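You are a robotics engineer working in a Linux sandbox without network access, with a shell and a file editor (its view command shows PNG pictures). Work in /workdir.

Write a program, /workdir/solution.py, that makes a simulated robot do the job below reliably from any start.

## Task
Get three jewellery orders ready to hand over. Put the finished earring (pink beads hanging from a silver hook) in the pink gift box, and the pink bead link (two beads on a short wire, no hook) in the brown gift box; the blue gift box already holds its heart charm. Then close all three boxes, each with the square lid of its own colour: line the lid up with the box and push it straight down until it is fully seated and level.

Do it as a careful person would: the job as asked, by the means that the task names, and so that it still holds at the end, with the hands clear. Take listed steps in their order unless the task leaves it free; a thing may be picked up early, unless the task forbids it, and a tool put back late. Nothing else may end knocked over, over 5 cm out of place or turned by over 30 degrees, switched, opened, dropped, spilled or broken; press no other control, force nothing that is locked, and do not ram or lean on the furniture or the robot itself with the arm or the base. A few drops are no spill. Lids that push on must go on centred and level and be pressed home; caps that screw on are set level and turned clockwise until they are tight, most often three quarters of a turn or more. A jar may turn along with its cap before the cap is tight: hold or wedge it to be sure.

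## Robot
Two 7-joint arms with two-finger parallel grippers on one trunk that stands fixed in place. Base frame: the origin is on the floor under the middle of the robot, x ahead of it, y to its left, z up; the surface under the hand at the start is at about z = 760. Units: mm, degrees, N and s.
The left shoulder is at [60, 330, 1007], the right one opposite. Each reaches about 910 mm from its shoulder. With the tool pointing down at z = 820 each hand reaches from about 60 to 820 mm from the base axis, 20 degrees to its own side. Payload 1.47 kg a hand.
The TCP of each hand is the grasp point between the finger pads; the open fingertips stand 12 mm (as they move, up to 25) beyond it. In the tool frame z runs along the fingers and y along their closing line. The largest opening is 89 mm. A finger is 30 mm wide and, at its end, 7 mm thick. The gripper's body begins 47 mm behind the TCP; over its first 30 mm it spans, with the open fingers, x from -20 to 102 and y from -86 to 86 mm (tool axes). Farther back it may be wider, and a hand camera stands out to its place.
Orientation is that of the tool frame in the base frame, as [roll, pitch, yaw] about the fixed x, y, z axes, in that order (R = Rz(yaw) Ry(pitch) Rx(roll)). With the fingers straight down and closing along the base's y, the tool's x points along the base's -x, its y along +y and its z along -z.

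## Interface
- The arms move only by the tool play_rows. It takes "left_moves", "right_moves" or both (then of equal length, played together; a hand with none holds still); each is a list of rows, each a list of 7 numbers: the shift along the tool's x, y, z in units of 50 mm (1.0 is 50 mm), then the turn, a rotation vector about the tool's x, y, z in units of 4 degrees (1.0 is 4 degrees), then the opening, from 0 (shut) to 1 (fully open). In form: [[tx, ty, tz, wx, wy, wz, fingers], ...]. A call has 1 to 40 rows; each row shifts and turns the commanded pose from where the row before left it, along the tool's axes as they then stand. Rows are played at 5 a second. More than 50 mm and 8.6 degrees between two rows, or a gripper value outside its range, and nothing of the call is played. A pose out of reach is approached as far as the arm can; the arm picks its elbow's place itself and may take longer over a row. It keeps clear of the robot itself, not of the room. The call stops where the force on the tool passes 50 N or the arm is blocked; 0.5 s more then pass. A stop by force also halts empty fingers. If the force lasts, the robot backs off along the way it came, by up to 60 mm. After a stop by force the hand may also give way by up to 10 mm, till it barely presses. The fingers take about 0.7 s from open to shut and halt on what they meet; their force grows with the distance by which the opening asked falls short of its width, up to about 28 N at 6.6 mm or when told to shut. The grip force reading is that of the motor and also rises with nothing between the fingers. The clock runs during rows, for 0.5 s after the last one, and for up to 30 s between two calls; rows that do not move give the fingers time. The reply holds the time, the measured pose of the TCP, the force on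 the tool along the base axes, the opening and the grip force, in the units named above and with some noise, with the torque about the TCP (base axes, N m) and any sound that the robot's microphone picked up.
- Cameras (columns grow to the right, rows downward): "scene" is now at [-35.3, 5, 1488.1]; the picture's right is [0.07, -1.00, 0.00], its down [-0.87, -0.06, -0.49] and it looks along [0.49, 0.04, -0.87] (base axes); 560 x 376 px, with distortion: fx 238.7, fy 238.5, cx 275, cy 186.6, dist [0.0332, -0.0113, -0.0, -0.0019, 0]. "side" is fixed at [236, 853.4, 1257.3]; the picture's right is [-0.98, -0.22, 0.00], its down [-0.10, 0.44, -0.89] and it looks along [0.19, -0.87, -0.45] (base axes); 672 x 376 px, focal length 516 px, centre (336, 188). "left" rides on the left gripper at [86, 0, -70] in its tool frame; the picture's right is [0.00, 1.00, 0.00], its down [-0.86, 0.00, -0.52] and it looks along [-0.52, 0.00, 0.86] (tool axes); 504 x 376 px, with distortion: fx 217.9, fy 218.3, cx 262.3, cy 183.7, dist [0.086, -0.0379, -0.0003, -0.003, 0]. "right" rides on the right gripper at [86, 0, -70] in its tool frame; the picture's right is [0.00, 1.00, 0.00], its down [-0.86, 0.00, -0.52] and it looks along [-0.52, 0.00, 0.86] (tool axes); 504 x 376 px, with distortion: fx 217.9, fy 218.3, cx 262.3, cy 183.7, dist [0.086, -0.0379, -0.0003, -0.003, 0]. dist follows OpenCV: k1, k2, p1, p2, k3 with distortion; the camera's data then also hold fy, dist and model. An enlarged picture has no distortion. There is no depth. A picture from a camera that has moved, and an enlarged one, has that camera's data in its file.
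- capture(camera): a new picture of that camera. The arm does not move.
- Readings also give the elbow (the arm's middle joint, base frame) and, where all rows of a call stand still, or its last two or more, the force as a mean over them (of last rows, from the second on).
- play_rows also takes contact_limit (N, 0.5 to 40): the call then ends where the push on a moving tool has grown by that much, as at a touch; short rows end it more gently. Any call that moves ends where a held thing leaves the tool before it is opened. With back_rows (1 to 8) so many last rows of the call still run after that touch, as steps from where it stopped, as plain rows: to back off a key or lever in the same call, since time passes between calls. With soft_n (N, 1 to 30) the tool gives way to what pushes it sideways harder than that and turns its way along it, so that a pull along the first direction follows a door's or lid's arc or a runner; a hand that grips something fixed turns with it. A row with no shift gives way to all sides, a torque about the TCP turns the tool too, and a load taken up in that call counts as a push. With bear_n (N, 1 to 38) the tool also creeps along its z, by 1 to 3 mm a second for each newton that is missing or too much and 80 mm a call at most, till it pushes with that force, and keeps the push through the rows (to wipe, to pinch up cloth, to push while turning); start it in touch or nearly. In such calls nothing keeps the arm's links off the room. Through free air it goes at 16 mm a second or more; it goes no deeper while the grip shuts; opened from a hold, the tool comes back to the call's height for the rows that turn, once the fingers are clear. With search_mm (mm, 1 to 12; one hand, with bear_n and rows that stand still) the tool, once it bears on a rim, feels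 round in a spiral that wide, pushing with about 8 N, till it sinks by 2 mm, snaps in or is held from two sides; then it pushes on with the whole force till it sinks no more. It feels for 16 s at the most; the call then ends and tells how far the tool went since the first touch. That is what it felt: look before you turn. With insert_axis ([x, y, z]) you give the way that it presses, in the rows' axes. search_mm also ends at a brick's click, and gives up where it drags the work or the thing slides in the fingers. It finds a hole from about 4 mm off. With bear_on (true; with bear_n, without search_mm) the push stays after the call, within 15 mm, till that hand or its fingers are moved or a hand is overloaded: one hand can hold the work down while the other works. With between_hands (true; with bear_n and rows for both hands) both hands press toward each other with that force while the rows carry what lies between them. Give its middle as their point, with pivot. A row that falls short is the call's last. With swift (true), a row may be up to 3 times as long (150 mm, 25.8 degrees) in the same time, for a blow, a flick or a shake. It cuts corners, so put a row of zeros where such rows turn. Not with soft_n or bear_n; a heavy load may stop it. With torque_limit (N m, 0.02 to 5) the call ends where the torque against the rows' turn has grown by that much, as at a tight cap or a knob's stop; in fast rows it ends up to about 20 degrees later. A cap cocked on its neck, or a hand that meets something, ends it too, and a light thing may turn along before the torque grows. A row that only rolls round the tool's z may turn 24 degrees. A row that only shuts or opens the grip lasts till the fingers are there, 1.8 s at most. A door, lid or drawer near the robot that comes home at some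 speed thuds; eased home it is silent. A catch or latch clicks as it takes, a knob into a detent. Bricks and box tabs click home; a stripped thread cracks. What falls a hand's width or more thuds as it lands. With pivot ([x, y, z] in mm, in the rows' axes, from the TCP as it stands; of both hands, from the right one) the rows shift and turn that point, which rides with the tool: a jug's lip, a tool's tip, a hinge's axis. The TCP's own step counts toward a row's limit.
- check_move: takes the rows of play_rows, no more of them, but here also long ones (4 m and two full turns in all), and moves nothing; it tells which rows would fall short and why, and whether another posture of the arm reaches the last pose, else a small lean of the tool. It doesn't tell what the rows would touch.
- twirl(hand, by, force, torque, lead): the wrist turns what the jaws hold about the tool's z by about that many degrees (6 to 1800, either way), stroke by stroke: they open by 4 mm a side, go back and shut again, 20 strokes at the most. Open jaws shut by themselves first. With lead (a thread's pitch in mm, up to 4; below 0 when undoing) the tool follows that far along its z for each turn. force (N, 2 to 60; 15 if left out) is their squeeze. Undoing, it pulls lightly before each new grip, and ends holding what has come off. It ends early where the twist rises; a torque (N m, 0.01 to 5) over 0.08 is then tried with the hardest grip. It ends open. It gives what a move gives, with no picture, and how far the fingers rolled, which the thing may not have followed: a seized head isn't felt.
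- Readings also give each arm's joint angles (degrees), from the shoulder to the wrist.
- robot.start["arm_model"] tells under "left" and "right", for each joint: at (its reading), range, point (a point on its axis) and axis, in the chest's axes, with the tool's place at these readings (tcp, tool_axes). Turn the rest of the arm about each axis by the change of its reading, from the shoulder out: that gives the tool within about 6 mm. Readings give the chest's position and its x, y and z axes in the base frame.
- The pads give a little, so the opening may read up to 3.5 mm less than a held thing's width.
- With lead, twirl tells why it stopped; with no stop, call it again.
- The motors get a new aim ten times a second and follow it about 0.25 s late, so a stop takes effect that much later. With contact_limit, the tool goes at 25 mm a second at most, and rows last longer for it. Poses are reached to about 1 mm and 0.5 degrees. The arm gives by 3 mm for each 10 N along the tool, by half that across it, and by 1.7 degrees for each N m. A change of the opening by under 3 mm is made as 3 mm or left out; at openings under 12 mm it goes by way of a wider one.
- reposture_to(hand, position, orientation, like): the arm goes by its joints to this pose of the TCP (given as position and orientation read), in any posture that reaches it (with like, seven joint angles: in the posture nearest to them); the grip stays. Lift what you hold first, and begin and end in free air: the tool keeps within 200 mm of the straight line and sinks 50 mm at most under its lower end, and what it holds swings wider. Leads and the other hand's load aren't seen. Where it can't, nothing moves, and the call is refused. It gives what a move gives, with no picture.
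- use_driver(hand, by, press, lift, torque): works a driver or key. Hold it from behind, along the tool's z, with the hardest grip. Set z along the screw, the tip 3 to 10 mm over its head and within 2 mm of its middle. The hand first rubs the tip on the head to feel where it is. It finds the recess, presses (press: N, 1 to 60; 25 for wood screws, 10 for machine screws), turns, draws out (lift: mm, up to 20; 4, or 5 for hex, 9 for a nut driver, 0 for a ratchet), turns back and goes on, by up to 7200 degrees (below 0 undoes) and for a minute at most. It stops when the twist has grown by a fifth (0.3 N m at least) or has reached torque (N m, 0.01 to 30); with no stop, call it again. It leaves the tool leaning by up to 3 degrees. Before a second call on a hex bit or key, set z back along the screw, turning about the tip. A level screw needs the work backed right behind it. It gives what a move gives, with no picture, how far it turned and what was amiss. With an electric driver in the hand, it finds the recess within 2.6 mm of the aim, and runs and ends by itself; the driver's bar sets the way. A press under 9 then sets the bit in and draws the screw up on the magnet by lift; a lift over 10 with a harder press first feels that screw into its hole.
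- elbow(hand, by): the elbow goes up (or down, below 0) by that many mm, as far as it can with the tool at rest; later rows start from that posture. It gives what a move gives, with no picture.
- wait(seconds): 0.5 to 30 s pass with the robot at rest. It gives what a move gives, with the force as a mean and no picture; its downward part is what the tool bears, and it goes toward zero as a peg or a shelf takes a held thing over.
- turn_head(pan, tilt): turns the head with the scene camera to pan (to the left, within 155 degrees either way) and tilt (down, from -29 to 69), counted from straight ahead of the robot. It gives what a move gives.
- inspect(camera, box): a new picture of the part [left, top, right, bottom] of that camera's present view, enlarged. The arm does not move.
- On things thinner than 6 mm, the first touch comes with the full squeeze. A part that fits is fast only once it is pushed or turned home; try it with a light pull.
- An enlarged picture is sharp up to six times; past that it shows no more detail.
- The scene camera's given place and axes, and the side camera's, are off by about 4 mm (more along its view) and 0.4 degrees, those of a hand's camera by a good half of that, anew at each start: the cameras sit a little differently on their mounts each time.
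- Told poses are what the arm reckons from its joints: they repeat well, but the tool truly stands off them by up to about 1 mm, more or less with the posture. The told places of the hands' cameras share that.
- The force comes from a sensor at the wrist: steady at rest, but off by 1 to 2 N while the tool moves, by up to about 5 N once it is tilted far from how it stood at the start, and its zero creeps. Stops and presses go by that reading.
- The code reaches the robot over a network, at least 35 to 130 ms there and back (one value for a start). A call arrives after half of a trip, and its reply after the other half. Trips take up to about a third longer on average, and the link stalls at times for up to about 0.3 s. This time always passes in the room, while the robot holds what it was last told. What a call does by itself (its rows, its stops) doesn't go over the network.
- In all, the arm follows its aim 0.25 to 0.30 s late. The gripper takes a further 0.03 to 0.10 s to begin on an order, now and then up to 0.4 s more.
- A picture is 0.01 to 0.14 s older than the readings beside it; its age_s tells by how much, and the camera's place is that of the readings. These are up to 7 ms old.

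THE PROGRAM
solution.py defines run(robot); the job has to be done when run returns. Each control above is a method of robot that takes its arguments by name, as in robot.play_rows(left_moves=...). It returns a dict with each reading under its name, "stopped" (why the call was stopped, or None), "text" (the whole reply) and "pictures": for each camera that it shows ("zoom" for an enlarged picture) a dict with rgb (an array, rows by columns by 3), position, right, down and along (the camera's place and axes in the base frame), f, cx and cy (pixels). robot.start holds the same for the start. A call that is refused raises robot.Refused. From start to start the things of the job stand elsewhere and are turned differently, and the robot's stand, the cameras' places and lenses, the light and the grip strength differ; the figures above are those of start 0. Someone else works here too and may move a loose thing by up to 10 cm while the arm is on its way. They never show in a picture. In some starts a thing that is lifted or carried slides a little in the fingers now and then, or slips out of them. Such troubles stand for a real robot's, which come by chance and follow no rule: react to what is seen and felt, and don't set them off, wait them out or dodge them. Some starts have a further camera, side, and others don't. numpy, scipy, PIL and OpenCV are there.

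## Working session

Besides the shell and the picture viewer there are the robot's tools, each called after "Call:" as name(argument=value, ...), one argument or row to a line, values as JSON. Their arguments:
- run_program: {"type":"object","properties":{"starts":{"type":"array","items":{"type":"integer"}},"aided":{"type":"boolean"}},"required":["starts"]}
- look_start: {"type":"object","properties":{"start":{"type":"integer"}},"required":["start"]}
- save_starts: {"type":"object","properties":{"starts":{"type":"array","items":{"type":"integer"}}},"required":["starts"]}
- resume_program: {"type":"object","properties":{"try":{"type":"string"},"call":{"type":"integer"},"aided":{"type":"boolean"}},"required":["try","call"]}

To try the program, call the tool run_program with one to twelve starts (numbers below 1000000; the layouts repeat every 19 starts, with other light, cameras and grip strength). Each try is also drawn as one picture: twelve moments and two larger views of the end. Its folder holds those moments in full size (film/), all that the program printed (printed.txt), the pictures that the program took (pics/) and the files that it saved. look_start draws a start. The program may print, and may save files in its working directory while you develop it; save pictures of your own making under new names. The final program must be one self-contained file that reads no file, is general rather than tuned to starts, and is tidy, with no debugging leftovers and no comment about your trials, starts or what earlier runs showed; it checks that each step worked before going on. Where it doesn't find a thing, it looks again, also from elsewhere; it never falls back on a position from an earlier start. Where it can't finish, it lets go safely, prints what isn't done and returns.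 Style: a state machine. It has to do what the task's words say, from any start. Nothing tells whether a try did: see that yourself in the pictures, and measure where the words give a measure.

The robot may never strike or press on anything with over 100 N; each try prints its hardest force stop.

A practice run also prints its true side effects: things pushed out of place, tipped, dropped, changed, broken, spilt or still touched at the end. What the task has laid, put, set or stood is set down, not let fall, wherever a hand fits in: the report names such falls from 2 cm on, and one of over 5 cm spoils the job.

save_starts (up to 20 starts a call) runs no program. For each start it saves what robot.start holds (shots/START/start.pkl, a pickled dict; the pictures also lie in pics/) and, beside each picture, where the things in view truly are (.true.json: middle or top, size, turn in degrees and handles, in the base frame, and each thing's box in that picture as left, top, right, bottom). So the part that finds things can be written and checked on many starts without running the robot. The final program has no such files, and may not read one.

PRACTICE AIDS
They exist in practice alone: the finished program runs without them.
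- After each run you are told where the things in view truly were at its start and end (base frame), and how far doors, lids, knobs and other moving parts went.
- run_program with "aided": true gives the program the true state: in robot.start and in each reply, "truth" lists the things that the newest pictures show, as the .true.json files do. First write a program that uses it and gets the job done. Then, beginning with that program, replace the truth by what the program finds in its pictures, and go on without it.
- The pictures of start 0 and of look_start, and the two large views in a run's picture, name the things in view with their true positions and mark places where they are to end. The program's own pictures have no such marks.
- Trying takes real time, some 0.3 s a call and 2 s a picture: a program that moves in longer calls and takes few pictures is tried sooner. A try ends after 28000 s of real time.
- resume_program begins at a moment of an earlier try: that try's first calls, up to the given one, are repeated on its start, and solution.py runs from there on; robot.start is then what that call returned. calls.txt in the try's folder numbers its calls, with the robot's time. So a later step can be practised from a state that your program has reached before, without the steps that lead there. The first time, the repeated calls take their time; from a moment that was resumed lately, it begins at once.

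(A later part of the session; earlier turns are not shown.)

```bash
cd /workdir && ls && cat build.sh && wc -l vision.py control.py debug.py exp13.py && grep -E "RES|setback" runs/036_start*/log.txt | cut -c1-220
```

```text
__pycache__
base.py
build.sh
cj.py
control.py
control_old1.py
control_old2.py
control_old3.py
control_old4.py
data.py
debug.py
e.py
ev.py
exp1.py
exp10.py
exp11.py
exp12.py
exp13.py
exp2.py
exp3.py
exp4.py
exp5.py
exp6.py
exp7.py
exp8.py
exp9.py
exp_head.py
inj.py
jewel_truth.pkl
jewel_views.pkl
layouts.pkl
lg.py
lp.py
mont.py
pics
pics.py
prog.py
runs
shots
solution.py
st.py
start0
t10.py
t11.py
t12.py
t13.py
t14.py
t15.py
t16.py
t17.py
t18.py
t19.py
t2.py
t20.py
t21.py
t22.py
t23.py
t24.py
t25.py
t26.py
t27.py
t28.py
t29.py
t3.py
t30.py
t31.py
t32.py
t33.py
t34.py
t35.py
t36.py
t37.py
t38.py
t39.py
t4.py
t40.py
t5.py
t6.py
t7.py
t8.py
t9.py
t_survey.py
tools_truth.py
view
vision.py
vision_old2.py
vision_old3.py
vision_old4.py
#!/bin/bash
# ./build.sh dev | final
cd /workdir
if [ "$1" = final ]; then cat vision.py control.py > solution.py; else cat vision.py control.py debug.py $2 > solution.py; fi
cat vision.py control.py > prog.py
python3 -m py_compile solution.py && wc -l solution.py
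  540 vision.py
  792 control.py
  109 debug.py
   71 exp13.py
 1512 total
runs/036_start117/log.txt:RES wiggle 73.9 2.3 None
runs/036_start117/log.txt:RES squeeze 71.7 16.6
runs/036_start117/log.txt:RES after 73.6 0.0
runs/036_start117/log.txt:RES regrip 73.3 73.6 0.0
runs/036_start117/log.txt:RES regrip 72.8 73.1 0.7
runs/036_start117/log.txt:RES caught True
runs/036_start117/log.txt:RES press [-0.6 -1.2]
runs/036_start117/log.txt:RES wiggle 73.9 2.8 None
runs/036_start117/log.txt:RES squeeze 72.0 24.1
runs/036_start117/log.txt:RES after 73.6 0.7
runs/036_start117/log.txt:RES regrip 73.3 73.6 0.4
runs/036_start117/log.txt:RES regrip 72.8 73.6 1.9
runs/036_start117/log.txt:RES caught True
runs/036_start117/log.txt:RES press [-0.5 -1.3]
runs/036_start117/log.txt:RES wiggle 73.9 2.7 None
runs/036_start117/log.txt:RES squeeze 70.8 16.9
runs/036_start117/log.txt:RES after 73.6 0.1
runs/036_start117/log.txt:RES regrip 73.3 73.6 0.2
runs/036_start117/log.txt:RES regrip 72.8 72.8 0.1
runs/036_start117/log.txt:RES regrip 72.3 72.8 0.0
runs/036_start117/log.txt:RES regrip 71.8 72.0 0.4
runs/036_start117/log.txt:RES regrip 71.3 71.7 1.5
runs/036_start117/log.txt:RES caught True
runs/036_start117/log.txt:RES press [10.2  9.3  9.1  8.6]
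runs/036_start117/log.txt:!! setback the lid is not seated
runs/036_start117/log.txt:RES regrip 73.3 72.8 0.0
runs/036_start117/log.txt:RES regrip 72.8 72.8 0.1
runs/036_start117/log.txt:RES regrip 72.3 72.5 0.4
runs/036_start117/log.txt:RES regrip 71.8 72.5 0.2
runs/036_start117/log.txt:RES regrip 71.3 72.0 2.0
runs/036_start117/log.txt:RES caught True
runs/036_start117/log.txt:RES press [10.1  9.3  9.   8.7]
runs/036_start117/log.txt:!! setback the lid is not seated
runs/036_start117/log.txt:RES regrip 73.3 72.8 0.1
runs/036_start117/log.txt:RES regrip 72.8 72.8 0.0
runs/036_start117/log.txt:RES regrip 72.3 72.5 1.3
runs/036_start117/log.txt:RES caught True
runs/036_start117/log.txt:RES press [10.3  9.4  9.   8.8]
runs/036_start117/log.txt:!! setback the lid is not seated
runs/036_start117/log.txt:RES regrip 73.3 72.8 0.2
runs/036_start117/log.txt:RES regrip 72.8 72.8 0.1
runs/036_start117/log.txt:RES regrip 72.3 72.0 0.1
runs/036_start117/log.txt:RES regrip 71.8 72.0 0.1
runs/036_start117/log.txt:RES regrip 71.3 71.7 0.7
runs/036_start117/log.txt:RES caught True
runs/036_start117/log.txt:RES press [10.2  9.4  9.1  8.7]
runs/036_start117/log.txt:!! setback the lid is not seated
runs/036_start117/log.txt:RES regrip 73.3 73.9 3.2
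runs/036_start117/log.txt:RES caught False
runs/036_start117/log.txt:RES press [7.5 6.7 6.2 5.5]
runs/036_start117/log.txt:!! setback the lid is not seated
runs/036_start117/log.txt:RES press [7.7 6.3 6.2 5.8]
runs/036_start117/log.txt:!! setback the lid is not seated
runs/036_start117/log.txt:RES press [7.6 6.5 5.9 5.6]
runs/036_start117/log.txt:!! setback the lid is not seated
runs/036_start120/log.txt:RES wiggle 74.0 2.6 None
runs/036_start120/log.txt:RES squeeze 72.8 16.8
runs/036_start120/log.txt:RES after 74.0 1.8
runs/036_start120/log.txt:RES squeeze 72.8 17.0
runs/036_start120/log.txt:RES after 74.0 2.1
runs/036_start120/log.txt:RES squeeze 72.8 16.9
runs/036_start120/log.txt:RES after 74.0 1.9
runs/036_start120/log.txt:RES squeeze 72.8 17.0
runs/036_start120/log.txt:RES after 74.0 2.2
runs/036_start120/log.txt:RES squeeze 72.8 16.8
runs/036_start120/log.txt:RES after 74.0 2.3
runs/036_start120/log.txt:RES squeeze 72.8 17.4
runs/036_start120/log.txt:RES after 74.0 2.3
runs/036_start120/log.txt:RES regrip 73.3 74.0 2.5
runs/036_start120/log.txt:RES caught False
runs/036_start120/log.txt:RES press [-0.5 -1.1]
runs/036_start120/log.txt:RES wiggle 74.5 1.0 None
runs/036_start120/log.txt:RES squeeze 72.8 16.4
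runs/036_start120/log.txt:RES after 74.5 2.2
runs/036_start120/log.txt:RES squeeze 72.8 17.0
runs/036_start120/log.txt:RES after 74.0 2.4
runs/036_start120/log.txt:RES squeeze 72.8 16.7
runs/036_start120/log.txt:RES after 74.0 2.2
runs/036_start120/log.txt:RES squeeze 72.8 17.0
runs/036_start120/log.txt:RES after 74.0 2.3
runs/036_start120/log.txt:RES squeeze 72.8 17.3
runs/036_start120/log.txt:RES after 74.0 2.0
runs/036_start120/log.txt:RES squeeze 72.8 16.8
runs/036_start120/log.txt:RES after 74.0 2.1
runs/036_start120/log.txt:RES regrip 73.3 74.0 2.4
runs/036_start120/log.txt:RES caught False
runs/036_start120/log.txt:RES press [-0.3 -0.9]
runs/036_start120/log.txt:RES wiggle 74.0 2.5 None
runs/036_start120/log.txt:RES squeeze 72.8 16.7
runs/036_start120/log.txt:RES after 74.0 1.3
runs/036_start120/log.txt:RES squeeze 72.8 16.4
runs/036_start120/log.txt:RES after 74.0 2.0
runs/036_start120/log.txt:RES squeeze 72.8 17.2
runs/036_start120/log.txt:RES after 74.0 1.7
runs/036_start120/log.txt:RES squeeze 72.8 16.4
runs/036_start120/log.txt:RES after 74.0 2.0
runs/036_start120/log.txt:RES squeeze 72.8 16.5
runs/036_start120/log.txt:RES after 74.0 2.2
runs/036_start120/log.txt:RES squeeze 72.8 16.8
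runs/036_start120/log.txt:RES after 74.0 1.9
runs/036_start120/log.txt:RES regrip 73.3 74.0 2.6
runs/036_start120/log.txt:RES caught False
runs/036_start120/log.txt:RES press [-0.3 -1.1]
runs/036_start124/log.txt:RES wiggle 74.1 2.6 None
runs/036_start124/log.txt:RES squeeze 72.4 25.4
runs/036_start124/log.txt:RES after 74.1 1.3
runs/036_start124/log.txt:RES squeeze 72.0 25.0
runs/036_start124/log.txt:RES after 73.6 1.2
runs/036_start124/log.txt:RES squeeze 72.0 26.7
runs/036_start124/log.txt:RES after 73.6 1.7
runs/036_start124/log.txt:RES squeeze 71.5 25.3
runs/036_start124/log.txt:RES after 73.6 0.1
runs/036_start124/log.txt:RES regrip 73.3 73.6 0.0
runs/036_start124/log.txt:RES regrip 72.8 73.2 1.1
runs/036_start124/log.txt:RES caught False
runs/036_start124/log.txt:RES press [-0.2 -0.9]
runs/036_start124/log.txt:RES wiggle 74.1 3.1 None
runs/036_start124/log.txt:RES squeeze 70.8 16.9
runs/036_start124/log.txt:RES after 74.1 0.1
runs/036_start124/log.txt:RES regrip 73.3 74.1 0.1
runs/036_start124/log.txt:RES regrip 72.8 72.8 0.1
runs/036_start124/log.txt:RES regrip 72.3 72.8 0.1
runs/036_start124/log.txt:RES regrip 71.8 72.0 0.1
runs/036_start124/log.txt:RES regrip 71.3 72.0 1.7
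runs/036_start124/log.txt:RES caught True
runs/036_start124/log.txt:RES press [10.3  9.5  9.   9. ]
runs/036_start124/log.txt:!! setback the lid is not seated
runs/036_start124/log.txt:RES regrip 73.3 72.8 0.0
runs/036_start124/log.txt:RES regrip 72.8 72.8 0.0
runs/036_start124/log.txt:RES regrip 72.3 72.4 1.3
runs/036_start124/log.txt:RES caught True
runs/036_start124/log.txt:RES press [5.7 4.2 3.8 3.6]
runs/036_start124/log.txt:!! setback the lid is not seated
runs/036_start124/log.txt:RES regrip 73.3 73.6 0.0
runs/036_start124/log.txt:RES regrip 72.8 72.8 0.9
runs/036_start124/log.txt:RES caught True
runs/036_start124/log.txt:RES press [6.  4.6 4.1 4.1]
runs/036_start124/log.txt:!! setback the lid is not seated
runs/036_start124/log.txt:RES regrip 73.3 72.8 0.1
runs/036_start124/log.txt:RES regrip 72.8 72.8 0.0
runs/036_start124/log.txt:RES regrip 72.3 72.4 1.3
runs/036_start124/log.txt:RES caught True
runs/036_start124/log.txt:RES press [10.2  9.3  8.9  8.8]
runs/036_start124/log.txt:!! setback the lid is not seated
runs/036_start124/log.txt:RES regrip 73.3 73.6 0.1
runs/036_start124/log.txt:RES regrip 72.8 72.4 0.1
runs/036_start124/log.txt:RES regrip 72.3 72.4 0.2
runs/036_start124/log.txt:RES regrip 71.8 72.0 0.8
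runs/036_start124/log.txt:RES caught True
runs/036_start124/log.txt:RES press [10.3  9.6  4.5  3.6]
runs/036_start124/log.txt:RES wiggle 74.1 3.0 None
runs/036_start124/log.txt:RES squeeze 72.0 25.3
runs/036_start124/log.txt:RES after 74.1 0.5
runs/036_start124/log.txt:RES regrip 73.3 74.1 1.1
runs/036_start124/log.txt:RES caught False
runs/036_start124/log.txt:RES press [ 0.  -0.9]
runs/036_start129/log.txt:RES wiggle 74.1 2.9 None
runs/036_start129/log.txt:RES squeeze 71.8 15.4
runs/036_start129/log.txt:RES after 73.3 0.0
runs/036_start129/log.txt:RES regrip 73.3 73.3 0.1
runs/036_start129/log.txt:RES regrip 72.8 73.3 0.2
runs/036_start129/log.txt:RES regrip 72.3 73.3 1.8
runs/036_start129/log.txt:RES caught True
runs/036_start129/log.txt:RES press [-0.7 -1.3]
runs/036_start129/log.txt:RES wiggle 74.5 1.4 None
runs/036_start129/log.txt:RES squeeze 72.2 19.7
runs/036_start129/log.txt:RES after 74.1 0.4
runs/036_start129/log.txt:RES regrip 73.3 74.1 0.4
runs/036_start129/log.txt:RES regrip 72.8 73.7 1.8
runs/036_start129/log.txt:RES caught False
runs/036_start129/log.txt:RES press [-0.5 -1.3]
runs/036_start129/log.txt:RES wiggle 74.1 2.5 None
runs/036_start129/log.txt:RES squeeze 72.9 21.6
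runs/036_start129/log.txt:RES after 74.1 2.6
runs/036_start129/log.txt:RES squeeze 72.9 21.8
runs/036_start129/log.txt:RES after 74.1 2.0
runs/036_start129/log.txt:RES squeeze 72.9 21.1
runs/036_start129/log.txt:RES after 74.1 3.0
runs/036_start129/log.txt:RES squeeze 72.9 21.8
runs/036_start129/log.txt:RES after 74.1 2.5
runs/036_start129/log.txt:RES squeeze 72.9 21.4
runs/036_start129/log.txt:RES after 74.1 2.3
runs/036_start129/log.txt:RES squeeze 72.5 21.2
runs/036_start129/log.txt:RES after 74.1 3.0
runs/036_start129/log.txt:RES regrip 73.3 74.1 2.6
runs/036_start129/log.txt:RES caught False
runs/036_start129/log.txt:RES press [-0.7 -1.3]
runs/036_start133/log.txt:RES wiggle 74.0 1.9 None
runs/036_start133/log.txt:RES squeeze 71.6 17.3
runs/036_start133/log.txt:RES after 73.2 0.2
runs/036_start133/log.txt:RES regrip 73.3 73.2 0.6
runs/036_start133/log.txt:RES regrip 72.8 73.2 0.1
runs/036_start133/log.txt:RES regrip 72.3 72.8 2.2
runs/036_start133/log.txt:RES caught False
runs/036_start133/log.txt:RES press [-0.6 -1.5]
runs/036_start133/log.txt:RES wiggle 74.0 3.0 None
runs/036_start133/log.txt:RES squeeze 71.6 23.8
runs/036_start133/log.txt:RES after 73.6 0.0
runs/036_start133/log.txt:RES regrip 73.3 73.6 0.1
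runs/036_start133/log.txt:RES regrip 72.8 73.2 1.3
runs/036_start133/log.txt:RES caught True
runs/036_start133/log.txt:RES press [-0.2 -1.3]
runs/036_start133/log.txt:RES wiggle 74.0 2.6 None
runs/036_start133/log.txt:RES squeeze 72.0 25.4
runs/036_start133/log.txt:RES after 73.6 1.0
runs/036_start133/log.txt:RES squeeze 72.0 21.4
runs/036_start133/log.txt:RES after 73.6 0.7
runs/036_start133/log.txt:RES regrip 73.3 73.6 0.6
runs/036_start133/log.txt:RES regrip 72.8 73.6 1.4
runs/036_start133/log.txt:RES caught False
runs/036_start133/log.txt:RES press [ 0.1 -0.7]
```

```bash
cd /workdir && cat control.py
```

```text
# -------------------------------------------------------------------- the arms
# A hand's pose is upright here: z up from the TCP, y along the closing line and
# x away from the hand camera. TOOL turns that into the robot's own tool frame.
TOOL = Pose(np.zeros(3), Rotation.from_euler("y", 180, degrees=True))
FULL_OPENING = 88.8
FINGER_HALF, FINGER_THICK, FINGER_THICK_ABOVE = 15.0, 7.2, 12.4
ARM_LENGTH, WRIST_OFFSET, HAND_LENGTH = 640.0, 76.0, 247.0
MOST_LEAN = 25.0
PARK_JOINTS = [-136, 65, 137, 130, -39, 104, -124]  # a posture from which the whole bench is open
AIM_STEPS = np.array([1, 1, 1, 0.5, 0.5, 0.5])      # the arm's resolution in place and turn
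CRUISE, LOOK = TABLE + 170, TABLE + 75      # TCP heights for long moves and for close looks


class Setback(Exception):
    """A step did not work out. It may name the state from which to try again at once."""

    def __init__(self, what, resume=None):
        super().__init__(what)
        self.resume = resume


def finger_reach(opening):
    """How far the fingertips stand beyond the TCP; they swing on 55 mm links."""
    return np.sqrt(55.0 ** 2 - (opening / 2 - 9.0) ** 2) - 29.7


def finger_outline(pose, view):
    """The edges of the open fingertips that the hand camera sees against the bench."""
    x, z = -FINGER_HALF, -finger_reach(FULL_OPENING)
    edges = []
    for side in (1, -1):
        pad, back = side * (FULL_OPENING / 2 + 1.1), side * (FULL_OPENING / 2 + FINGER_THICK)
        edges += [((x, back - 4.8 * side, z), (x, back - 1.2 * side, z), (-1, 0, -1)),
                  ((x, back, z + 1), (x, back, z + 15), (0, side, 0)),
                  ((x + 4, pad, z), (-x - 4, pad, z), (0, -side, 0))]
    return np.array(edges, float)


class Arm:
    def __init__(self, robot, name):
        self.robot, self.name = robot, name
        self.side = 1 if name == "left" else -1
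        self.shoulder = np.array([60.0, 330.0 * self.side, 1007.0])
        self.reading = robot.start
        self.asked = FULL_OPENING
        self.lens = robot.start["pictures"][name]
        self.mount = self.pose.inverse() * told_camera(self.lens)
        self.grey = View(self.lens).grey
        self.match = 0.62           # the fit that a new calibration has to beat
        self.parked = False

    @property
    def pose(self):
        turn = Rotation.from_euler("xyz", self.reading[self.name + "_orientation"], degrees=True)
        return Pose(np.array(self.reading[self.name + "_position"], float), turn) * TOOL

    @property
    def opening(self):
        return self.reading[self.name + "_opening"]

    @property
    def tips(self):
        return self.pose.apply(-finger_reach(self.opening) * UP)

    # Reach
    def lean(self, point):
        """The least outward lean of the hand that brings the TCP to this point."""
        angles = np.radians(np.arange(0, 60, 0.25))
        out = (apart(point, self.shoulder) - HAND_LENGTH * np.sin(angles)
               - WRIST_OFFSET * np.cos(angles))
        up = (point[2] - self.shoulder[2] + HAND_LENGTH * np.cos(angles)
              - WRIST_OFFSET * np.sin(angles))
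        return float(np.degrees(min(angles[np.hypot(out, up) <= ARM_LENGTH], default=np.pi / 2)))

    def reaches(self, point, lean=MOST_LEAN):
        return (self.lean(at_height(point, TABLE + 40)) <= lean
                and apart(point, self.shoulder) > 150)

    def azimuth(self, point):
        return np.degrees(np.arctan2(point[1] - self.shoulder[1], point[0] - self.shoulder[0]))

    def stance(self, point, yaw, below=0.0):
        """The most upright pose that has the spot so far below the TCP at this point."""
        across = np.cross(heading(self.azimuth(point)), UP)
        lean = Rotation.from_rotvec(across * self.lean(point + below * UP), degrees=True)
        turn = lean * Rotation.from_euler("z", yaw, degrees=True)
        return Pose(point + turn.apply(below * UP), turn)

    def yaw_for(self, point, yaw, period):
        """Of the yaws a period apart, the first that the wrist can take at this point."""
        least = self.azimuth(point) + 20 * self.side
        return least + self.side * (self.side * (yaw - least) % period)

    # Motion
    def coordinates(self, pose):
        """Place, lean and yaw, with the yaw counted the way that the wrist can turn."""
        up = pose.r.apply(UP)
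        lean = np.cross(UP, up) / np.sinc(np.arccos(min(up[2], 1.0)) / np.pi)
        yaw = Pose(pose.p, Rotation.from_rotvec(-lean) * pose.r).yaw
        middle = self.azimuth(pose.p) + 130 * self.side
        return np.array([*pose.p, *np.degrees(lean[:2]), middle + wrap(yaw - middle)])

    @staticmethod
    def pose_at(coordinates):
        lean = Rotation.from_rotvec([*coordinates[3:5], 0], degrees=True)
        return Pose(coordinates[:3], lean * Rotation.from_euler("z", coordinates[5], degrees=True))

    def play(self, rows, **options):
        self.parked = False
        for first in range(0, len(rows), 40):
            batch = [[*map(float, row), self.asked / FULL_OPENING] for row in rows[first:][:40]]
            self.reading = self.robot.play_rows(**{self.name + "_moves": batch}, **options)
            if self.reading["stopped"]:
                break
        return self.reading["stopped"]

    def move(self, *waypoints, step=40.0, **options):
        """Straight lines from where the hand is; tells why it was stopped, if it was."""
        stations = [self.coordinates(pose) for pose in (self.pose, *waypoints)]
        path = stations[:1]
        for a, b in zip(stations, stations[1:]):
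            count = max(np.linalg.norm((b - a)[:3]) / step, np.linalg.norm((b - a)[3:]) / 7.5)
            path += list(np.linspace(a, b, int(count) + 2)[1:])
        poses = [self.pose_at(station) * TOOL for station in path]
        steps = [a.inverse() * b for a, b in zip(poses, poses[1:])]
        return self.play([[*s.p / 50, *s.r.as_rotvec(degrees=True) / 4] for s in steps], **options)

    def miss(self, target):
        error = target.inverse() * self.pose
        return np.linalg.norm(error.p), np.degrees(error.r.magnitude())

    def go(self, *waypoints, step=40.0):
        """Move through free air, and make sure that the hand got there."""
        for path in (waypoints, waypoints[-1:]):
            stopped = self.move(*path, step=step)
            if stopped:
                raise Setback(f"the {self.name} arm was stopped: {stopped}")
            if max(self.miss(waypoints[-1])) < 3.0:
                return
        raise Setback(f"the {self.name} arm fell short of its aim")

    def above(self, pose, height):
        return self.stance(at_height(pose.p, height), self.coordinates(pose)[5])

    def travel(self, target, height, step=40.0):
        """Go to a pose, crossing the bench with the TCP no lower than this height."""
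        path = [self.above(pose, height) for pose in (self.pose, target) if pose.p[2] < height - 3]
        self.go(*path, target, step=step)

    def hover(self, point, yaw, height=LOOK, beyond=0.0, step=40.0):
        """Stand over a point, or so far beyond it that the camera has a free view."""
        target = self.stance(at_height(point, height) + beyond * heading(yaw), yaw)
        self.travel(target, CRUISE if self.parked else height, step)

    def settle(self, target, points):
        """Bring points of the hand right over where the target has them.

        The arm takes its aim in coarse steps, so a lean of up to a degree makes up the rest.
        Its joints have some play, so it comes in from above each time.
        """
        def miss(pose):
            return np.abs((target.inverse() * pose).apply(points) - points)[:, :2].max()

        near, leans = (-1, 0, 1), (-2, -1, 0, 1, 2)
        trims = np.array(list(product(near, near, [0], leans, leans, [0])))
        for tolerance in np.linspace(0.35, 0.7, 8):
            if miss(self.pose) < tolerance:
                return
            here = self.coordinates(self.pose)
            nearest = np.round((self.coordinates(target) - here) / AIM_STEPS)
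            poses = [self.pose_at(here + (nearest + trim) * AIM_STEPS) for trim in trims]
            costs = [miss(pose) for pose in poses] + 0.025 * (trims[:, 3:] ** 2).sum(1)
            best = poses[np.argmin(costs)]
            self.go(best.moved(6 * UP), best, step=2)

    def touch(self, target, force=3.0, step=2.0):
        """Move gently toward a pose; tells whether something was met on the way."""
        return bool(self.move(target, step=step, contact_limit=force))

    def grip(self, opening, sink=0.0):
        self.asked = opening
        self.play([[0, 0, sink / 50, 0, 0, 0]] + [[0] * 6] * (4 if sink else 1))
        return self.opening

    def park(self):
        """Take the arm out of the head camera's view and the other arm's way."""
        if self.parked:
            return
        if self.pose.p[2] < CRUISE:
            self.move(self.above(self.pose, CRUISE))
        self.asked = FULL_OPENING
        place = Pose.level([300, 500 * self.side, 1060], 45 * self.side)
        if self.pose.p[2] < 1000:
            self.move(self.above(self.pose.moved(0.4 * (place.p - self.pose.p)), 1000))
        try:
            self.reading = self.robot.reposture_to(
                hand=self.name, position=place.p.tolist(), like=PARK_JOINTS,
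                orientation=(place * TOOL).r.as_euler("xyz", degrees=True).tolist())
        except self.robot.Refused:
            self.move(place)
        self.parked = True

    # Sight
    def picture_of(self, points):
        """An enlarged view from the hand camera, just wide enough for these points."""
        camera = self.pose * self.mount
        local = camera.inverse().apply(points)
        pixels = (self.lens["f"] * local[:, :2] / np.maximum(local[:, 2:], 20)
                  + [self.lens["cx"], self.lens["cy"]])
        whole = np.array(self.lens["rgb"].shape[1::-1])
        low, high = np.clip([pixels.min(0) - 6, pixels.max(0) + 6], 0, whole)
        size = whole * max(0.17, *((high - low) / whole))
        corner = np.clip((low + high - size) / 2, 0, whole - size)
        reply = self.robot.inspect(camera=self.name, box=[int(n) for n in (*corner, *corner + size)])
        return View(reply["pictures"]["zoom"], camera, self.grey)

    def calibrate(self):
        """Put the camera where its view of the open fingertips says that it is."""
        hand = self.pose
        view = self.picture_of(hand.apply(block(FINGER_HALF, 58, -15, 5)))
        fit = fit_edges(view, hand, finger_outline, dark_edge, (7, 4, 2, 1, 0.7), SHIFT)
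        if fit.share > self.match:
            self.mount = self.mount.moved(hand.r.inv().apply(hand.p - fit.pose.p))
            self.match = fit.share

    def look(self, points):
        """A view of these points that is blind where the fingers are in the way."""
        if self.match < 0.85 and self.opening > FULL_OPENING - 1:
            self.calibrate()
        z = -finger_reach(self.opening)
        fingers = [block(FINGER_HALF + 1, thick / 2 + 1, z + start - 1, z + 60)
                   + [0, side * (self.opening + thick) / 2, 0] for side in (1, -1)
                   for thick, start in ((FINGER_THICK, 0), (FINGER_THICK_ABOVE, 17), (50, 40))]
        return self.picture_of(points).without(*map(self.pose.apply, fingers))

    def look_around(self, point, radius):
        return self.look(at_height(point, TABLE) + block(radius, radius, 0, 10))


# --------------------------------------------------------------------- the job
BENCH = np.array([170.0, -620.0]), np.array([880.0, 660.0])
ORDERS = {"earring": "pink", "link": "brown"}
TRIES = 8                       # setbacks that one step may have before it is given up
LID_OPENING = 81.0
LID_GRIP = 73.3                 # a light grip: a squeezed lid is too narrow for its box
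PRESS = 12.0


class State(Enum):
    SURVEY = auto()
    SEARCH = auto()
    CHOOSE = auto()
    FIND_JEWEL = auto()
    PICK_JEWEL = auto()
    PUT_JEWEL = auto()
    CHECK_JEWEL = auto()
    FIND_DROPPED = auto()
    FIND_LID = auto()
    PICK_LID = auto()
    ALIGN_LID = auto()
    PUSH_LID = auto()
    PRESS_LID = auto()
    CHECK_LID = auto()
    RECOVER = auto()
    FINISH = auto()


@dataclass
class Load:
    """What a hand holds: its pose in the hand, and where it lay."""
    in_hand: Pose
    lay_at: Pose


class Job:
    def __init__(self, robot):
        self.robot = robot
        self.arms = [Arm(robot, "left"), Arm(robot, "right")]
        self.todo = [*ORDERS, *HUES]            # two pieces to pack, then three boxes to close
        self.given_up = []
        self.setbacks = 0                       # of the present step, as are the next two
        self.false_leads, self.failed_grasps = [], []
        self.boxes, self.lids, self.leads = {}, {}, []      # the overview of the bench
        self.clutter = None
        self.box = self.lid = self.jewel = self.view = None     # seen from close by
        self.load = self.lost_at = None

    def run(self):
        state = State.SURVEY
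        while state is not State.FINISH:
            try:
                state = getattr(self, state.name.lower())()
            except Exception as trouble:
                state = self.after_setback(trouble)
        self.finish()

    def after_setback(self, trouble):
        print(f"{self.step}: {trouble}")
        self.setbacks += 1
        if self.setbacks > TRIES + 1:
            return State.FINISH
        if isinstance(trouble, Setback) and trouble.resume and self.setbacks % 4:
            return trouble.resume
        return State.RECOVER

    @property
    def step(self):
        return self.todo[0]

    @property
    def colour(self):
        return ORDERS.get(self.step, self.step)

    def next_step(self):
        self.todo.pop(0)
        self.setbacks, self.false_leads, self.failed_grasps = 0, [], []
        return State.CHOOSE

    def take_arm(self, source, goal):
        """Work with the arm that best reaches both places, or at least the first."""
        self.arm = min(self.arms, key=lambda arm: (
            not arm.reaches(source), max(apart(arm.shoulder, p) for p in (source, goal))))
        for arm in self.arms:
            if arm is not self.arm:
                arm.park()

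    # The overview
    def note(self, view, low, high, close):
        """Add what a view shows of the things that are still needed."""
        for colour, box in find_boxes(view, low, high, close)[::-1]:
            if colour:
                self.boxes[colour] = box
        for colour in set(HUES) & set(self.todo):
            lid = find_lid(view, colour, low, high, close)
            if lid:
                self.lids[colour] = lid
        if self.step in ORDERS:
            self.leads += [jewel for jewel in find_jewels(view, low, high, 1.0, 0.25)
                           if any(arm.reaches(jewel.pose.p) for arm in self.arms)]

    def ruled_out(self, point):
        return any(apart(point, spot) < 25 for spot in self.false_leads)
< truncated lines 346-491 >
        point, seen = place.p, None
        near_box = any(apart(box.p, point) < radius + 60 for box in self.boxes.values())
        for beyond in (0, 65)[:1 + near_box]:
            self.arm.hover(point, self.arm.yaw_for(point, place.yaw, 180), height, beyond)
            self.view = self.arm.look_around(point, 75 if near_box else radius + 15)
            jewels = find_jewels(self.view, point - radius - 25, point + radius + 25, 0.5, 0.2)
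            for jewel in jewels:
                crowded = len(jewels) > 1 or len(jewel.wire) > 2500
                least = 0.56 if crowded else 0.5 if jewel.kind == "link" else 0.3
                if jewel.score > least and apart(jewel.pose.p, point) < radius:
                    seen = jewel
                    if self.is_wanted(jewel):
                        return jewel
        return seen

    def take_or_leave(self):
        """The sighted piece is taken up, unless it has fallen into its own box."""
        self.box = self.boxes[self.colour]
        return State.CHECK_JEWEL if self.in_own_box(self.jewel) else State.PICK_JEWEL

    def find_jewel(self):
        lead = max(self.open_leads(), key=lambda lead: lead.score + 0.1 * (lead.kind == self.step))
        self.take_arm(lead.pose.p, self.boxes[self.colour].p)
        self.jewel = self.sight_jewel(lead.pose, LOOK + 25, 35)
        if self.jewel and self.is_wanted(self.jewel):
            return self.take_or_leave()
        self.false_leads.append(lead.pose.p)
        if self.jewel or self.setbacks:
            return State.CHOOSE
        raise Setback("it is not where the head camera saw it")

    def find_dropped(self):
        """Look from two sides at the place where the piece left the fingers."""
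        self.arm.go(self.arm.above(self.arm.pose, LOOK + 25))
        self.arm.asked = FULL_OPENING
        for yaw in (0, 90):
            self.jewel = self.sight_jewel(Pose.level(self.lost_at, yaw), LOOK + 25, 60)
            if self.jewel and self.is_wanted(self.jewel):
                return self.take_or_leave()
        return State.SURVEY

    def surroundings(self):
        """The clutter and the boxes round the sighted beads, and the height they may lie at."""
        beads = self.jewel.pose
        stem = 6.0 * (self.step == "earring")
        own = beads.apply(block(8 + stem, 4.5, -3, 3) + [stem, 0, 0])
        boxes = [box for _, box in find_boxes(self.view, beads.p - 100, beads.p + 100, True)]
        view = self.view.without(own, *(box.apply(BOX_SOLID) for box in boxes))
        clutter = Clutter(view, beads.p - 45, beads.p + 45, 0.5)
        clutter.layer = cv2.GaussianBlur(clutter.layer, (0, 0), 2.0)
        flanks = [clutter.at(beads.apply(patch(9, y, y + 4))).sum() for y in (-9, 5)]
        on_top = min(flanks) > 12 and len(self.failed_grasps) % 2 == 0
        if on_top:                      # the beads lie on a thing, and the fingers may stand on it
            clutter.layer[:] = 0
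        if on_top or len(self.failed_grasps) > 2:
            return clutter, boxes, 6.0
        inside = any(outside(box, BOX_HALF, beads.p) < 0 for box in boxes)
        return clutter, boxes, 2.2 + BOX_WALL * inside

    def plan_grasp(self):
        """Where the fingertips come down round the beads, clear of all that lies near.

        Gives their middle, the hand's yaw, the opening, and how high they may be met.
        """
        beads = self.jewel.pose
        yaw = self.arm.yaw_for(beads.p, beads.yaw, 180)
        clutter, boxes, leeway = self.surroundings()
        options = []
        for opening, turn in product((18.0, 13.0), range(-30, 31, 10)):
            stance = self.arm.stance(beads.p, yaw + turn, finger_reach(opening))
            soles, shanks = (stance.r.apply(patch(FINGER_HALF, -half, half))
                             for half in (opening / 2 + 7, opening / 2 + 13))
            play = opening / 2 - BEAD_RADIUS - 2.0 - 6 * abs(np.sin(np.radians(turn)))
            for along, across in product(range(-14, 15, 2), (-play, 0, play)[:3 * (play > 0)]):
                shift = stance.r.apply([along, across, 0])
                centre = beads.p + shift
                lifted = -(soles + shift)[:, 2].min()
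                walls = sum(np.count_nonzero(np.abs(outside(box, BOX_HALF, centre + shanks)) < 3)
                            for box in boxes)
                cost = (clutter.at(centre + soles).sum() + (along / 7) ** 4 + (turn / 12) ** 2
                        + 0.4 * across ** 2 + 0.8 * (18 - opening) + 3 * lifted ** 2 + 3 * walls
                        + sum(40 for failed in self.failed_grasps if apart(failed, centre) < 4))
                options.append((cost, centre, yaw + turn, opening, leeway - soles[:, 2].min()))
        return min(options, key=lambda option: option[0])[1:]

    def pick_jewel(self):
        arm, point = self.arm, self.jewel.pose.p
        self.jewel = self.sight_jewel(self.jewel.pose, LOOK - 10, 25)
        if self.jewel is None or apart(self.jewel.pose.p, point) > 8:
            raise Setback("the beads are gone")
        centre, yaw, opening, leeway = self.plan_grasp()
        self.failed_grasps.append(centre)
        down = arm.stance(at_height(centre, TABLE), yaw, finger_reach(opening))
        arm.grip(opening)
        arm.go(down.moved(40 * UP))
        met = arm.touch(down.moved(8 * UP), step=5) or arm.touch(down.moved(-4 * UP), 2.5, 1.0)
        if not met or arm.tips[2] > TABLE + leeway:
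            raise Setback("the fingers did not get down to the beads")
        slope_across = abs(down.r.apply([0, 1.0, 0])[2])
        if not 3.5 < arm.grip(0.0, sink=(opening / 2 - BEAD_RADIUS) * slope_across) < 6.9:
            arm.grip(opening)
            raise Setback("the fingers did not close on the beads")
        self.failed_grasps.pop()
        self.load = Load(arm.pose.inverse() * self.jewel.pose, self.jewel.pose)
        self.leads = [lead for lead in self.leads if apart(lead.pose.p, point) > 30]
        arm.go(arm.pose.moved(20 * UP), step=6)
        return State.PUT_JEWEL

    def put_jewel(self):
        """Lay the piece on the floor of its box; a hook that props it up is drawn flat."""
        arm = self.arm
        hook = 1.0 if self.step == "earring" else 0.0
        self.approach_box(RIM + 10 + 22 * hook + finger_reach(0))
        draw = -14 * self.load.in_hand.r.apply([hook, 0, 0])[0]
        end = np.clip(0.8 * draw - self.load.in_hand.p[0], -14, 14)
        spot = self.box.apply([np.clip(end - draw, -15, 15), 0, 0])
        down = arm.stance(at_height(spot, TABLE + BOX_WALL), self.box.yaw, finger_reach(0))
        arm.go(down.moved((arm.tips[2] - TABLE) * UP), step=15)
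        if not arm.touch(down.moved(6 * UP), step=4):
            arm.touch(down.moved(-3 * UP), step=1)
        if TABLE + 6 < arm.tips[2] < RIM - 4:
            arm.move(arm.pose.moved(draw * heading(self.box.yaw)), step=1.5, bear_n=3)
            arm.touch(arm.pose.moved((TABLE - 1 - arm.tips[2]) * UP), step=1.5)
        if arm.tips[2] > RIM - 4:
            raise Setback("the fingers did not get down into the box")
        self.let_go(15.0)
        return State.CHECK_JEWEL

    def check_jewel(self):
        for turn in (0, 90):
            self.arm.hover(self.box.p, self.arm.yaw_for(self.box.p, self.box.yaw + turn, 180),
                           LOOK + 10, beyond=60)
            view = self.arm.look(self.box.apply(1.3 * BOX_SOLID))
            jewels = find_jewels(view, self.box.p - 55, self.box.p + 55, 0.5, 0.35)
            for _, box in find_boxes(view, self.box.p - 70, self.box.p + 70, True, [self.box]):
                if apart(box.p, self.box.p) < 40 and any(
                        outside(box, BOX_HALF - 3, jewel.pose.p) < 0 for jewel in jewels):
                    return self.next_step()
        self.false_leads.append(self.box.p)
        raise Setback("it is not to be seen in its box")

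    # Lids
    def sight_lid(self, point, radius):
        view = self.arm.look_around(point, radius)
        return find_lid(view, self.colour, point - radius - 30, point + radius + 30, close=True)

    def find_lid(self):
        """Stand over the lid, in line with it, till two looks at it agree."""
        lid, last = self.lids[self.colour], None
        for _ in range(5):
            self.take_arm(lid.p, self.boxes[self.colour].p)
            roomy = self.roomy_yaw(self.lids[self.colour])
            yaw = roomy + wrap(lid.yaw - roomy, 90)
            raised = lid.p[2] > LID_LYING + 5
            self.arm.hover(lid.p, yaw, lid.p[2] + 63 - 12 * bool(last), beyond=60 * raised)
            lid = self.sight_lid(lid.p, 55) or self.sight_lid(lid.p, 150)
            if lid is None:
                break
            if apart(lid.p, self.lids[self.colour].p) > 20:
                self.lids[self.colour] = lid
            elif last and apart(lid.p, last.p) < 1.0:
                self.lid = lid * Pose.level(np.zeros(3), 90 * round(wrap(yaw - lid.yaw) / 90))
                if abs(lid.p[2] - LID_SEATED) < 3 and lid.tilt < 5:
                    self.box = Pose.level(at_height(lid.p, RIM), self.lid.yaw)
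                    return State.PRESS_LID
                return State.PICK_LID
            last = lid
        raise Setback("the lid is not where it was")

    def pick_lid(self):
        arm = self.arm
        grasp = self.lid if self.lid.tilt > 2 else Pose.level(self.lid.p, self.lid.yaw)
        down = grasp * Pose.level((finger_reach(2 * LID_HALF) + 2.5 - LID_HEIGHT) * UP, 0)
        lift = down.r.apply(UP)
        self.failed_grasps.append(down.p)
        arm.grip(LID_OPENING)
        arm.go(down.moved(35 * lift))
        if not arm.touch(down.moved(14 * lift), step=5):
            arm.touch(down, step=3)
        if arm.pose.p[2] > down.p[2] + 3:
            raise Setback("the fingers did not get down beside the lid")
        if arm.grip(LID_GRIP - 0.3 * max(self.setbacks - 2, 0)) > 2 * LID_HALF + 2:
            arm.grip(LID_OPENING)
            raise Setback("the fingers did not close on the lid alone")
        self.failed_grasps.pop()
        lying = self.lid.p[2] < LID_LYING + 2
        self.load = Load(arm.pose.inverse() * self.lid,
                         self.lid if lying else Pose.level(self.free_spot(), 0))
        del self.lids[self.colour]
        arm.go(arm.pose.moved(15 * UP), step=6)
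        return State.ALIGN_LID

    def measure_held_lid(self):
        fit = fit_lid(self.view, self.held(), self.colour, FREE, self.arm.opening)
        if fit.share < 0.7:
            raise Setback("the lid is not to be seen in the hand")
        self.load.in_hand = self.arm.pose.inverse() * fit.pose
        return fit.pose

    def lid_has_shifted(self):
        """Whether the lid has left the place in the fingers where it was last measured."""
        held = self.held()
        fit = refit_lid(self.arm.look(held.apply(1.15 * LID_SOLID)), held, FREE, self.arm.opening)
        shift = np.abs(fit.pose.apply(LID_SOLID) - held.apply(LID_SOLID)).max()
        return fit.share < 0.75 or shift > 1.5

    def lid_over_box(self, gap):
        """The hand's pose that holds the lid level and in line, its edge so far over the rim."""
        return self.box.moved((gap + LID_HEIGHT) * UP) * self.load.in_hand.inverse()

    def align_lid(self):
        arm = self.arm
        self.approach_box(RIM + 14 + LID_HEIGHT - self.load.in_hand.p[2])
        arm.go(self.lid_over_box(12), step=15)
        arm.go(self.lid_over_box(3), step=5)
        edge = self.load.in_hand.apply(block(BOX_HALF, BOX_HALF, -LID_HEIGHT, -LID_HEIGHT))
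        arm.settle(self.lid_over_box(3), edge)
        if self.lid_has_shifted():
            raise Setback("the lid slid in the fingers", State.ALIGN_LID)
        return State.PUSH_LID

    def push_lid(self):
        arm = self.arm
        if arm.touch(arm.pose.moved(-6 * UP), 4.0) or self.lid_has_shifted():
            arm.go(arm.pose.moved(12 * UP), step=4)
            raise Setback("the lid caught on the rim", State.ALIGN_LID)
        arm.touch(self.lid_over_box(LID_SEATED - RIM - LID_HEIGHT), 4.0)
        self.let_go(LID_OPENING - 2)
        return State.PRESS_LID

    def press_lid(self):
        arm = self.arm
        down = arm.stance(at_height(self.box.p, LID_SEATED), self.box.yaw, finger_reach(0))
        arm.grip(0.0)
        arm.go(down.moved(14 * UP))
        if not arm.touch(down.moved(-4 * UP), step=1.5):
            raise Setback("no lid is to be felt on the box")
        arm.play([[0] * 6] * 8, bear_n=PRESS)
        arm.move(down.moved(15 * UP), step=8)
        arm.asked = FULL_OPENING
        return State.CHECK_LID

    def check_lid(self):
        self.arm.hover(self.box.p, self.box.yaw, LOOK + 10, beyond=60)
        view = self.arm.look_around(self.box.p, 55)
        home = Pose.level(at_height(self.box.p, LID_SEATED), self.box.yaw)
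        for width in (2 * LID_HALF, LID_GRIP):
            fit = fit_lid(view, home, self.colour, FREE, width)
            if fit.share > 0.8 and is_seated(fit.pose):
                return self.next_step()
        lid = find_lid(view, self.colour, home.p - 85, home.p + 85, close=True)
        if lid is None:
            raise Setback("the lid is not to be seen on its box")
        if is_seated(lid):
            return self.next_step()
        self.lids[self.colour] = lid
        raise Setback("the lid is not seated", State.FIND_LID)

    # Trouble
    def set_down(self):
        """Lay what the hand may still hold on the bench."""
        arm, load = self.arm, self.load
        self.load = None
        spot = load.lay_at.p
        try:
            arm.hover(spot, arm.yaw_for(spot, (load.lay_at * load.in_hand.inverse()).yaw, 180),
                      RIM + 45, step=25)
        finally:
            arm.touch(arm.pose.moved((TABLE + 12 - arm.tips[2]) * UP), step=4)
            arm.touch(arm.pose.moved((TABLE + 1 - arm.tips[2]) * UP))

    def recover(self):
        arm = self.arm
        slipped = self.load and arm.opening < BEAD_RADIUS
        self.lost_at = at_height(arm.tips, TABLE)
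        if self.load:
            self.set_down()
        if arm.opening < LID_OPENING - 3:
            arm.grip(arm.opening + 8)
        if self.setbacks >= TRIES:
            self.given_up += [step for step in self.todo if step in (self.step, self.colour)]
            self.todo = [self.step] + [step for step in self.todo if step not in self.given_up]
            self.next_step()
        elif slipped:
            return State.FIND_DROPPED
        return State.SURVEY if self.todo else State.FINISH

    def finish(self):
        for arm in self.arms:
            with suppress(self.robot.Refused):
                arm.park()
        undone = self.given_up + self.todo
        for step in undone:
            print(f"Not done: the {step} is not in its box." if step in ORDERS
                  else f"Not done: the {step} box is not closed.")
        if not undone:
            print("Both pieces are packed and all three boxes are closed.")


def run(robot):
    Job(robot).run()
```

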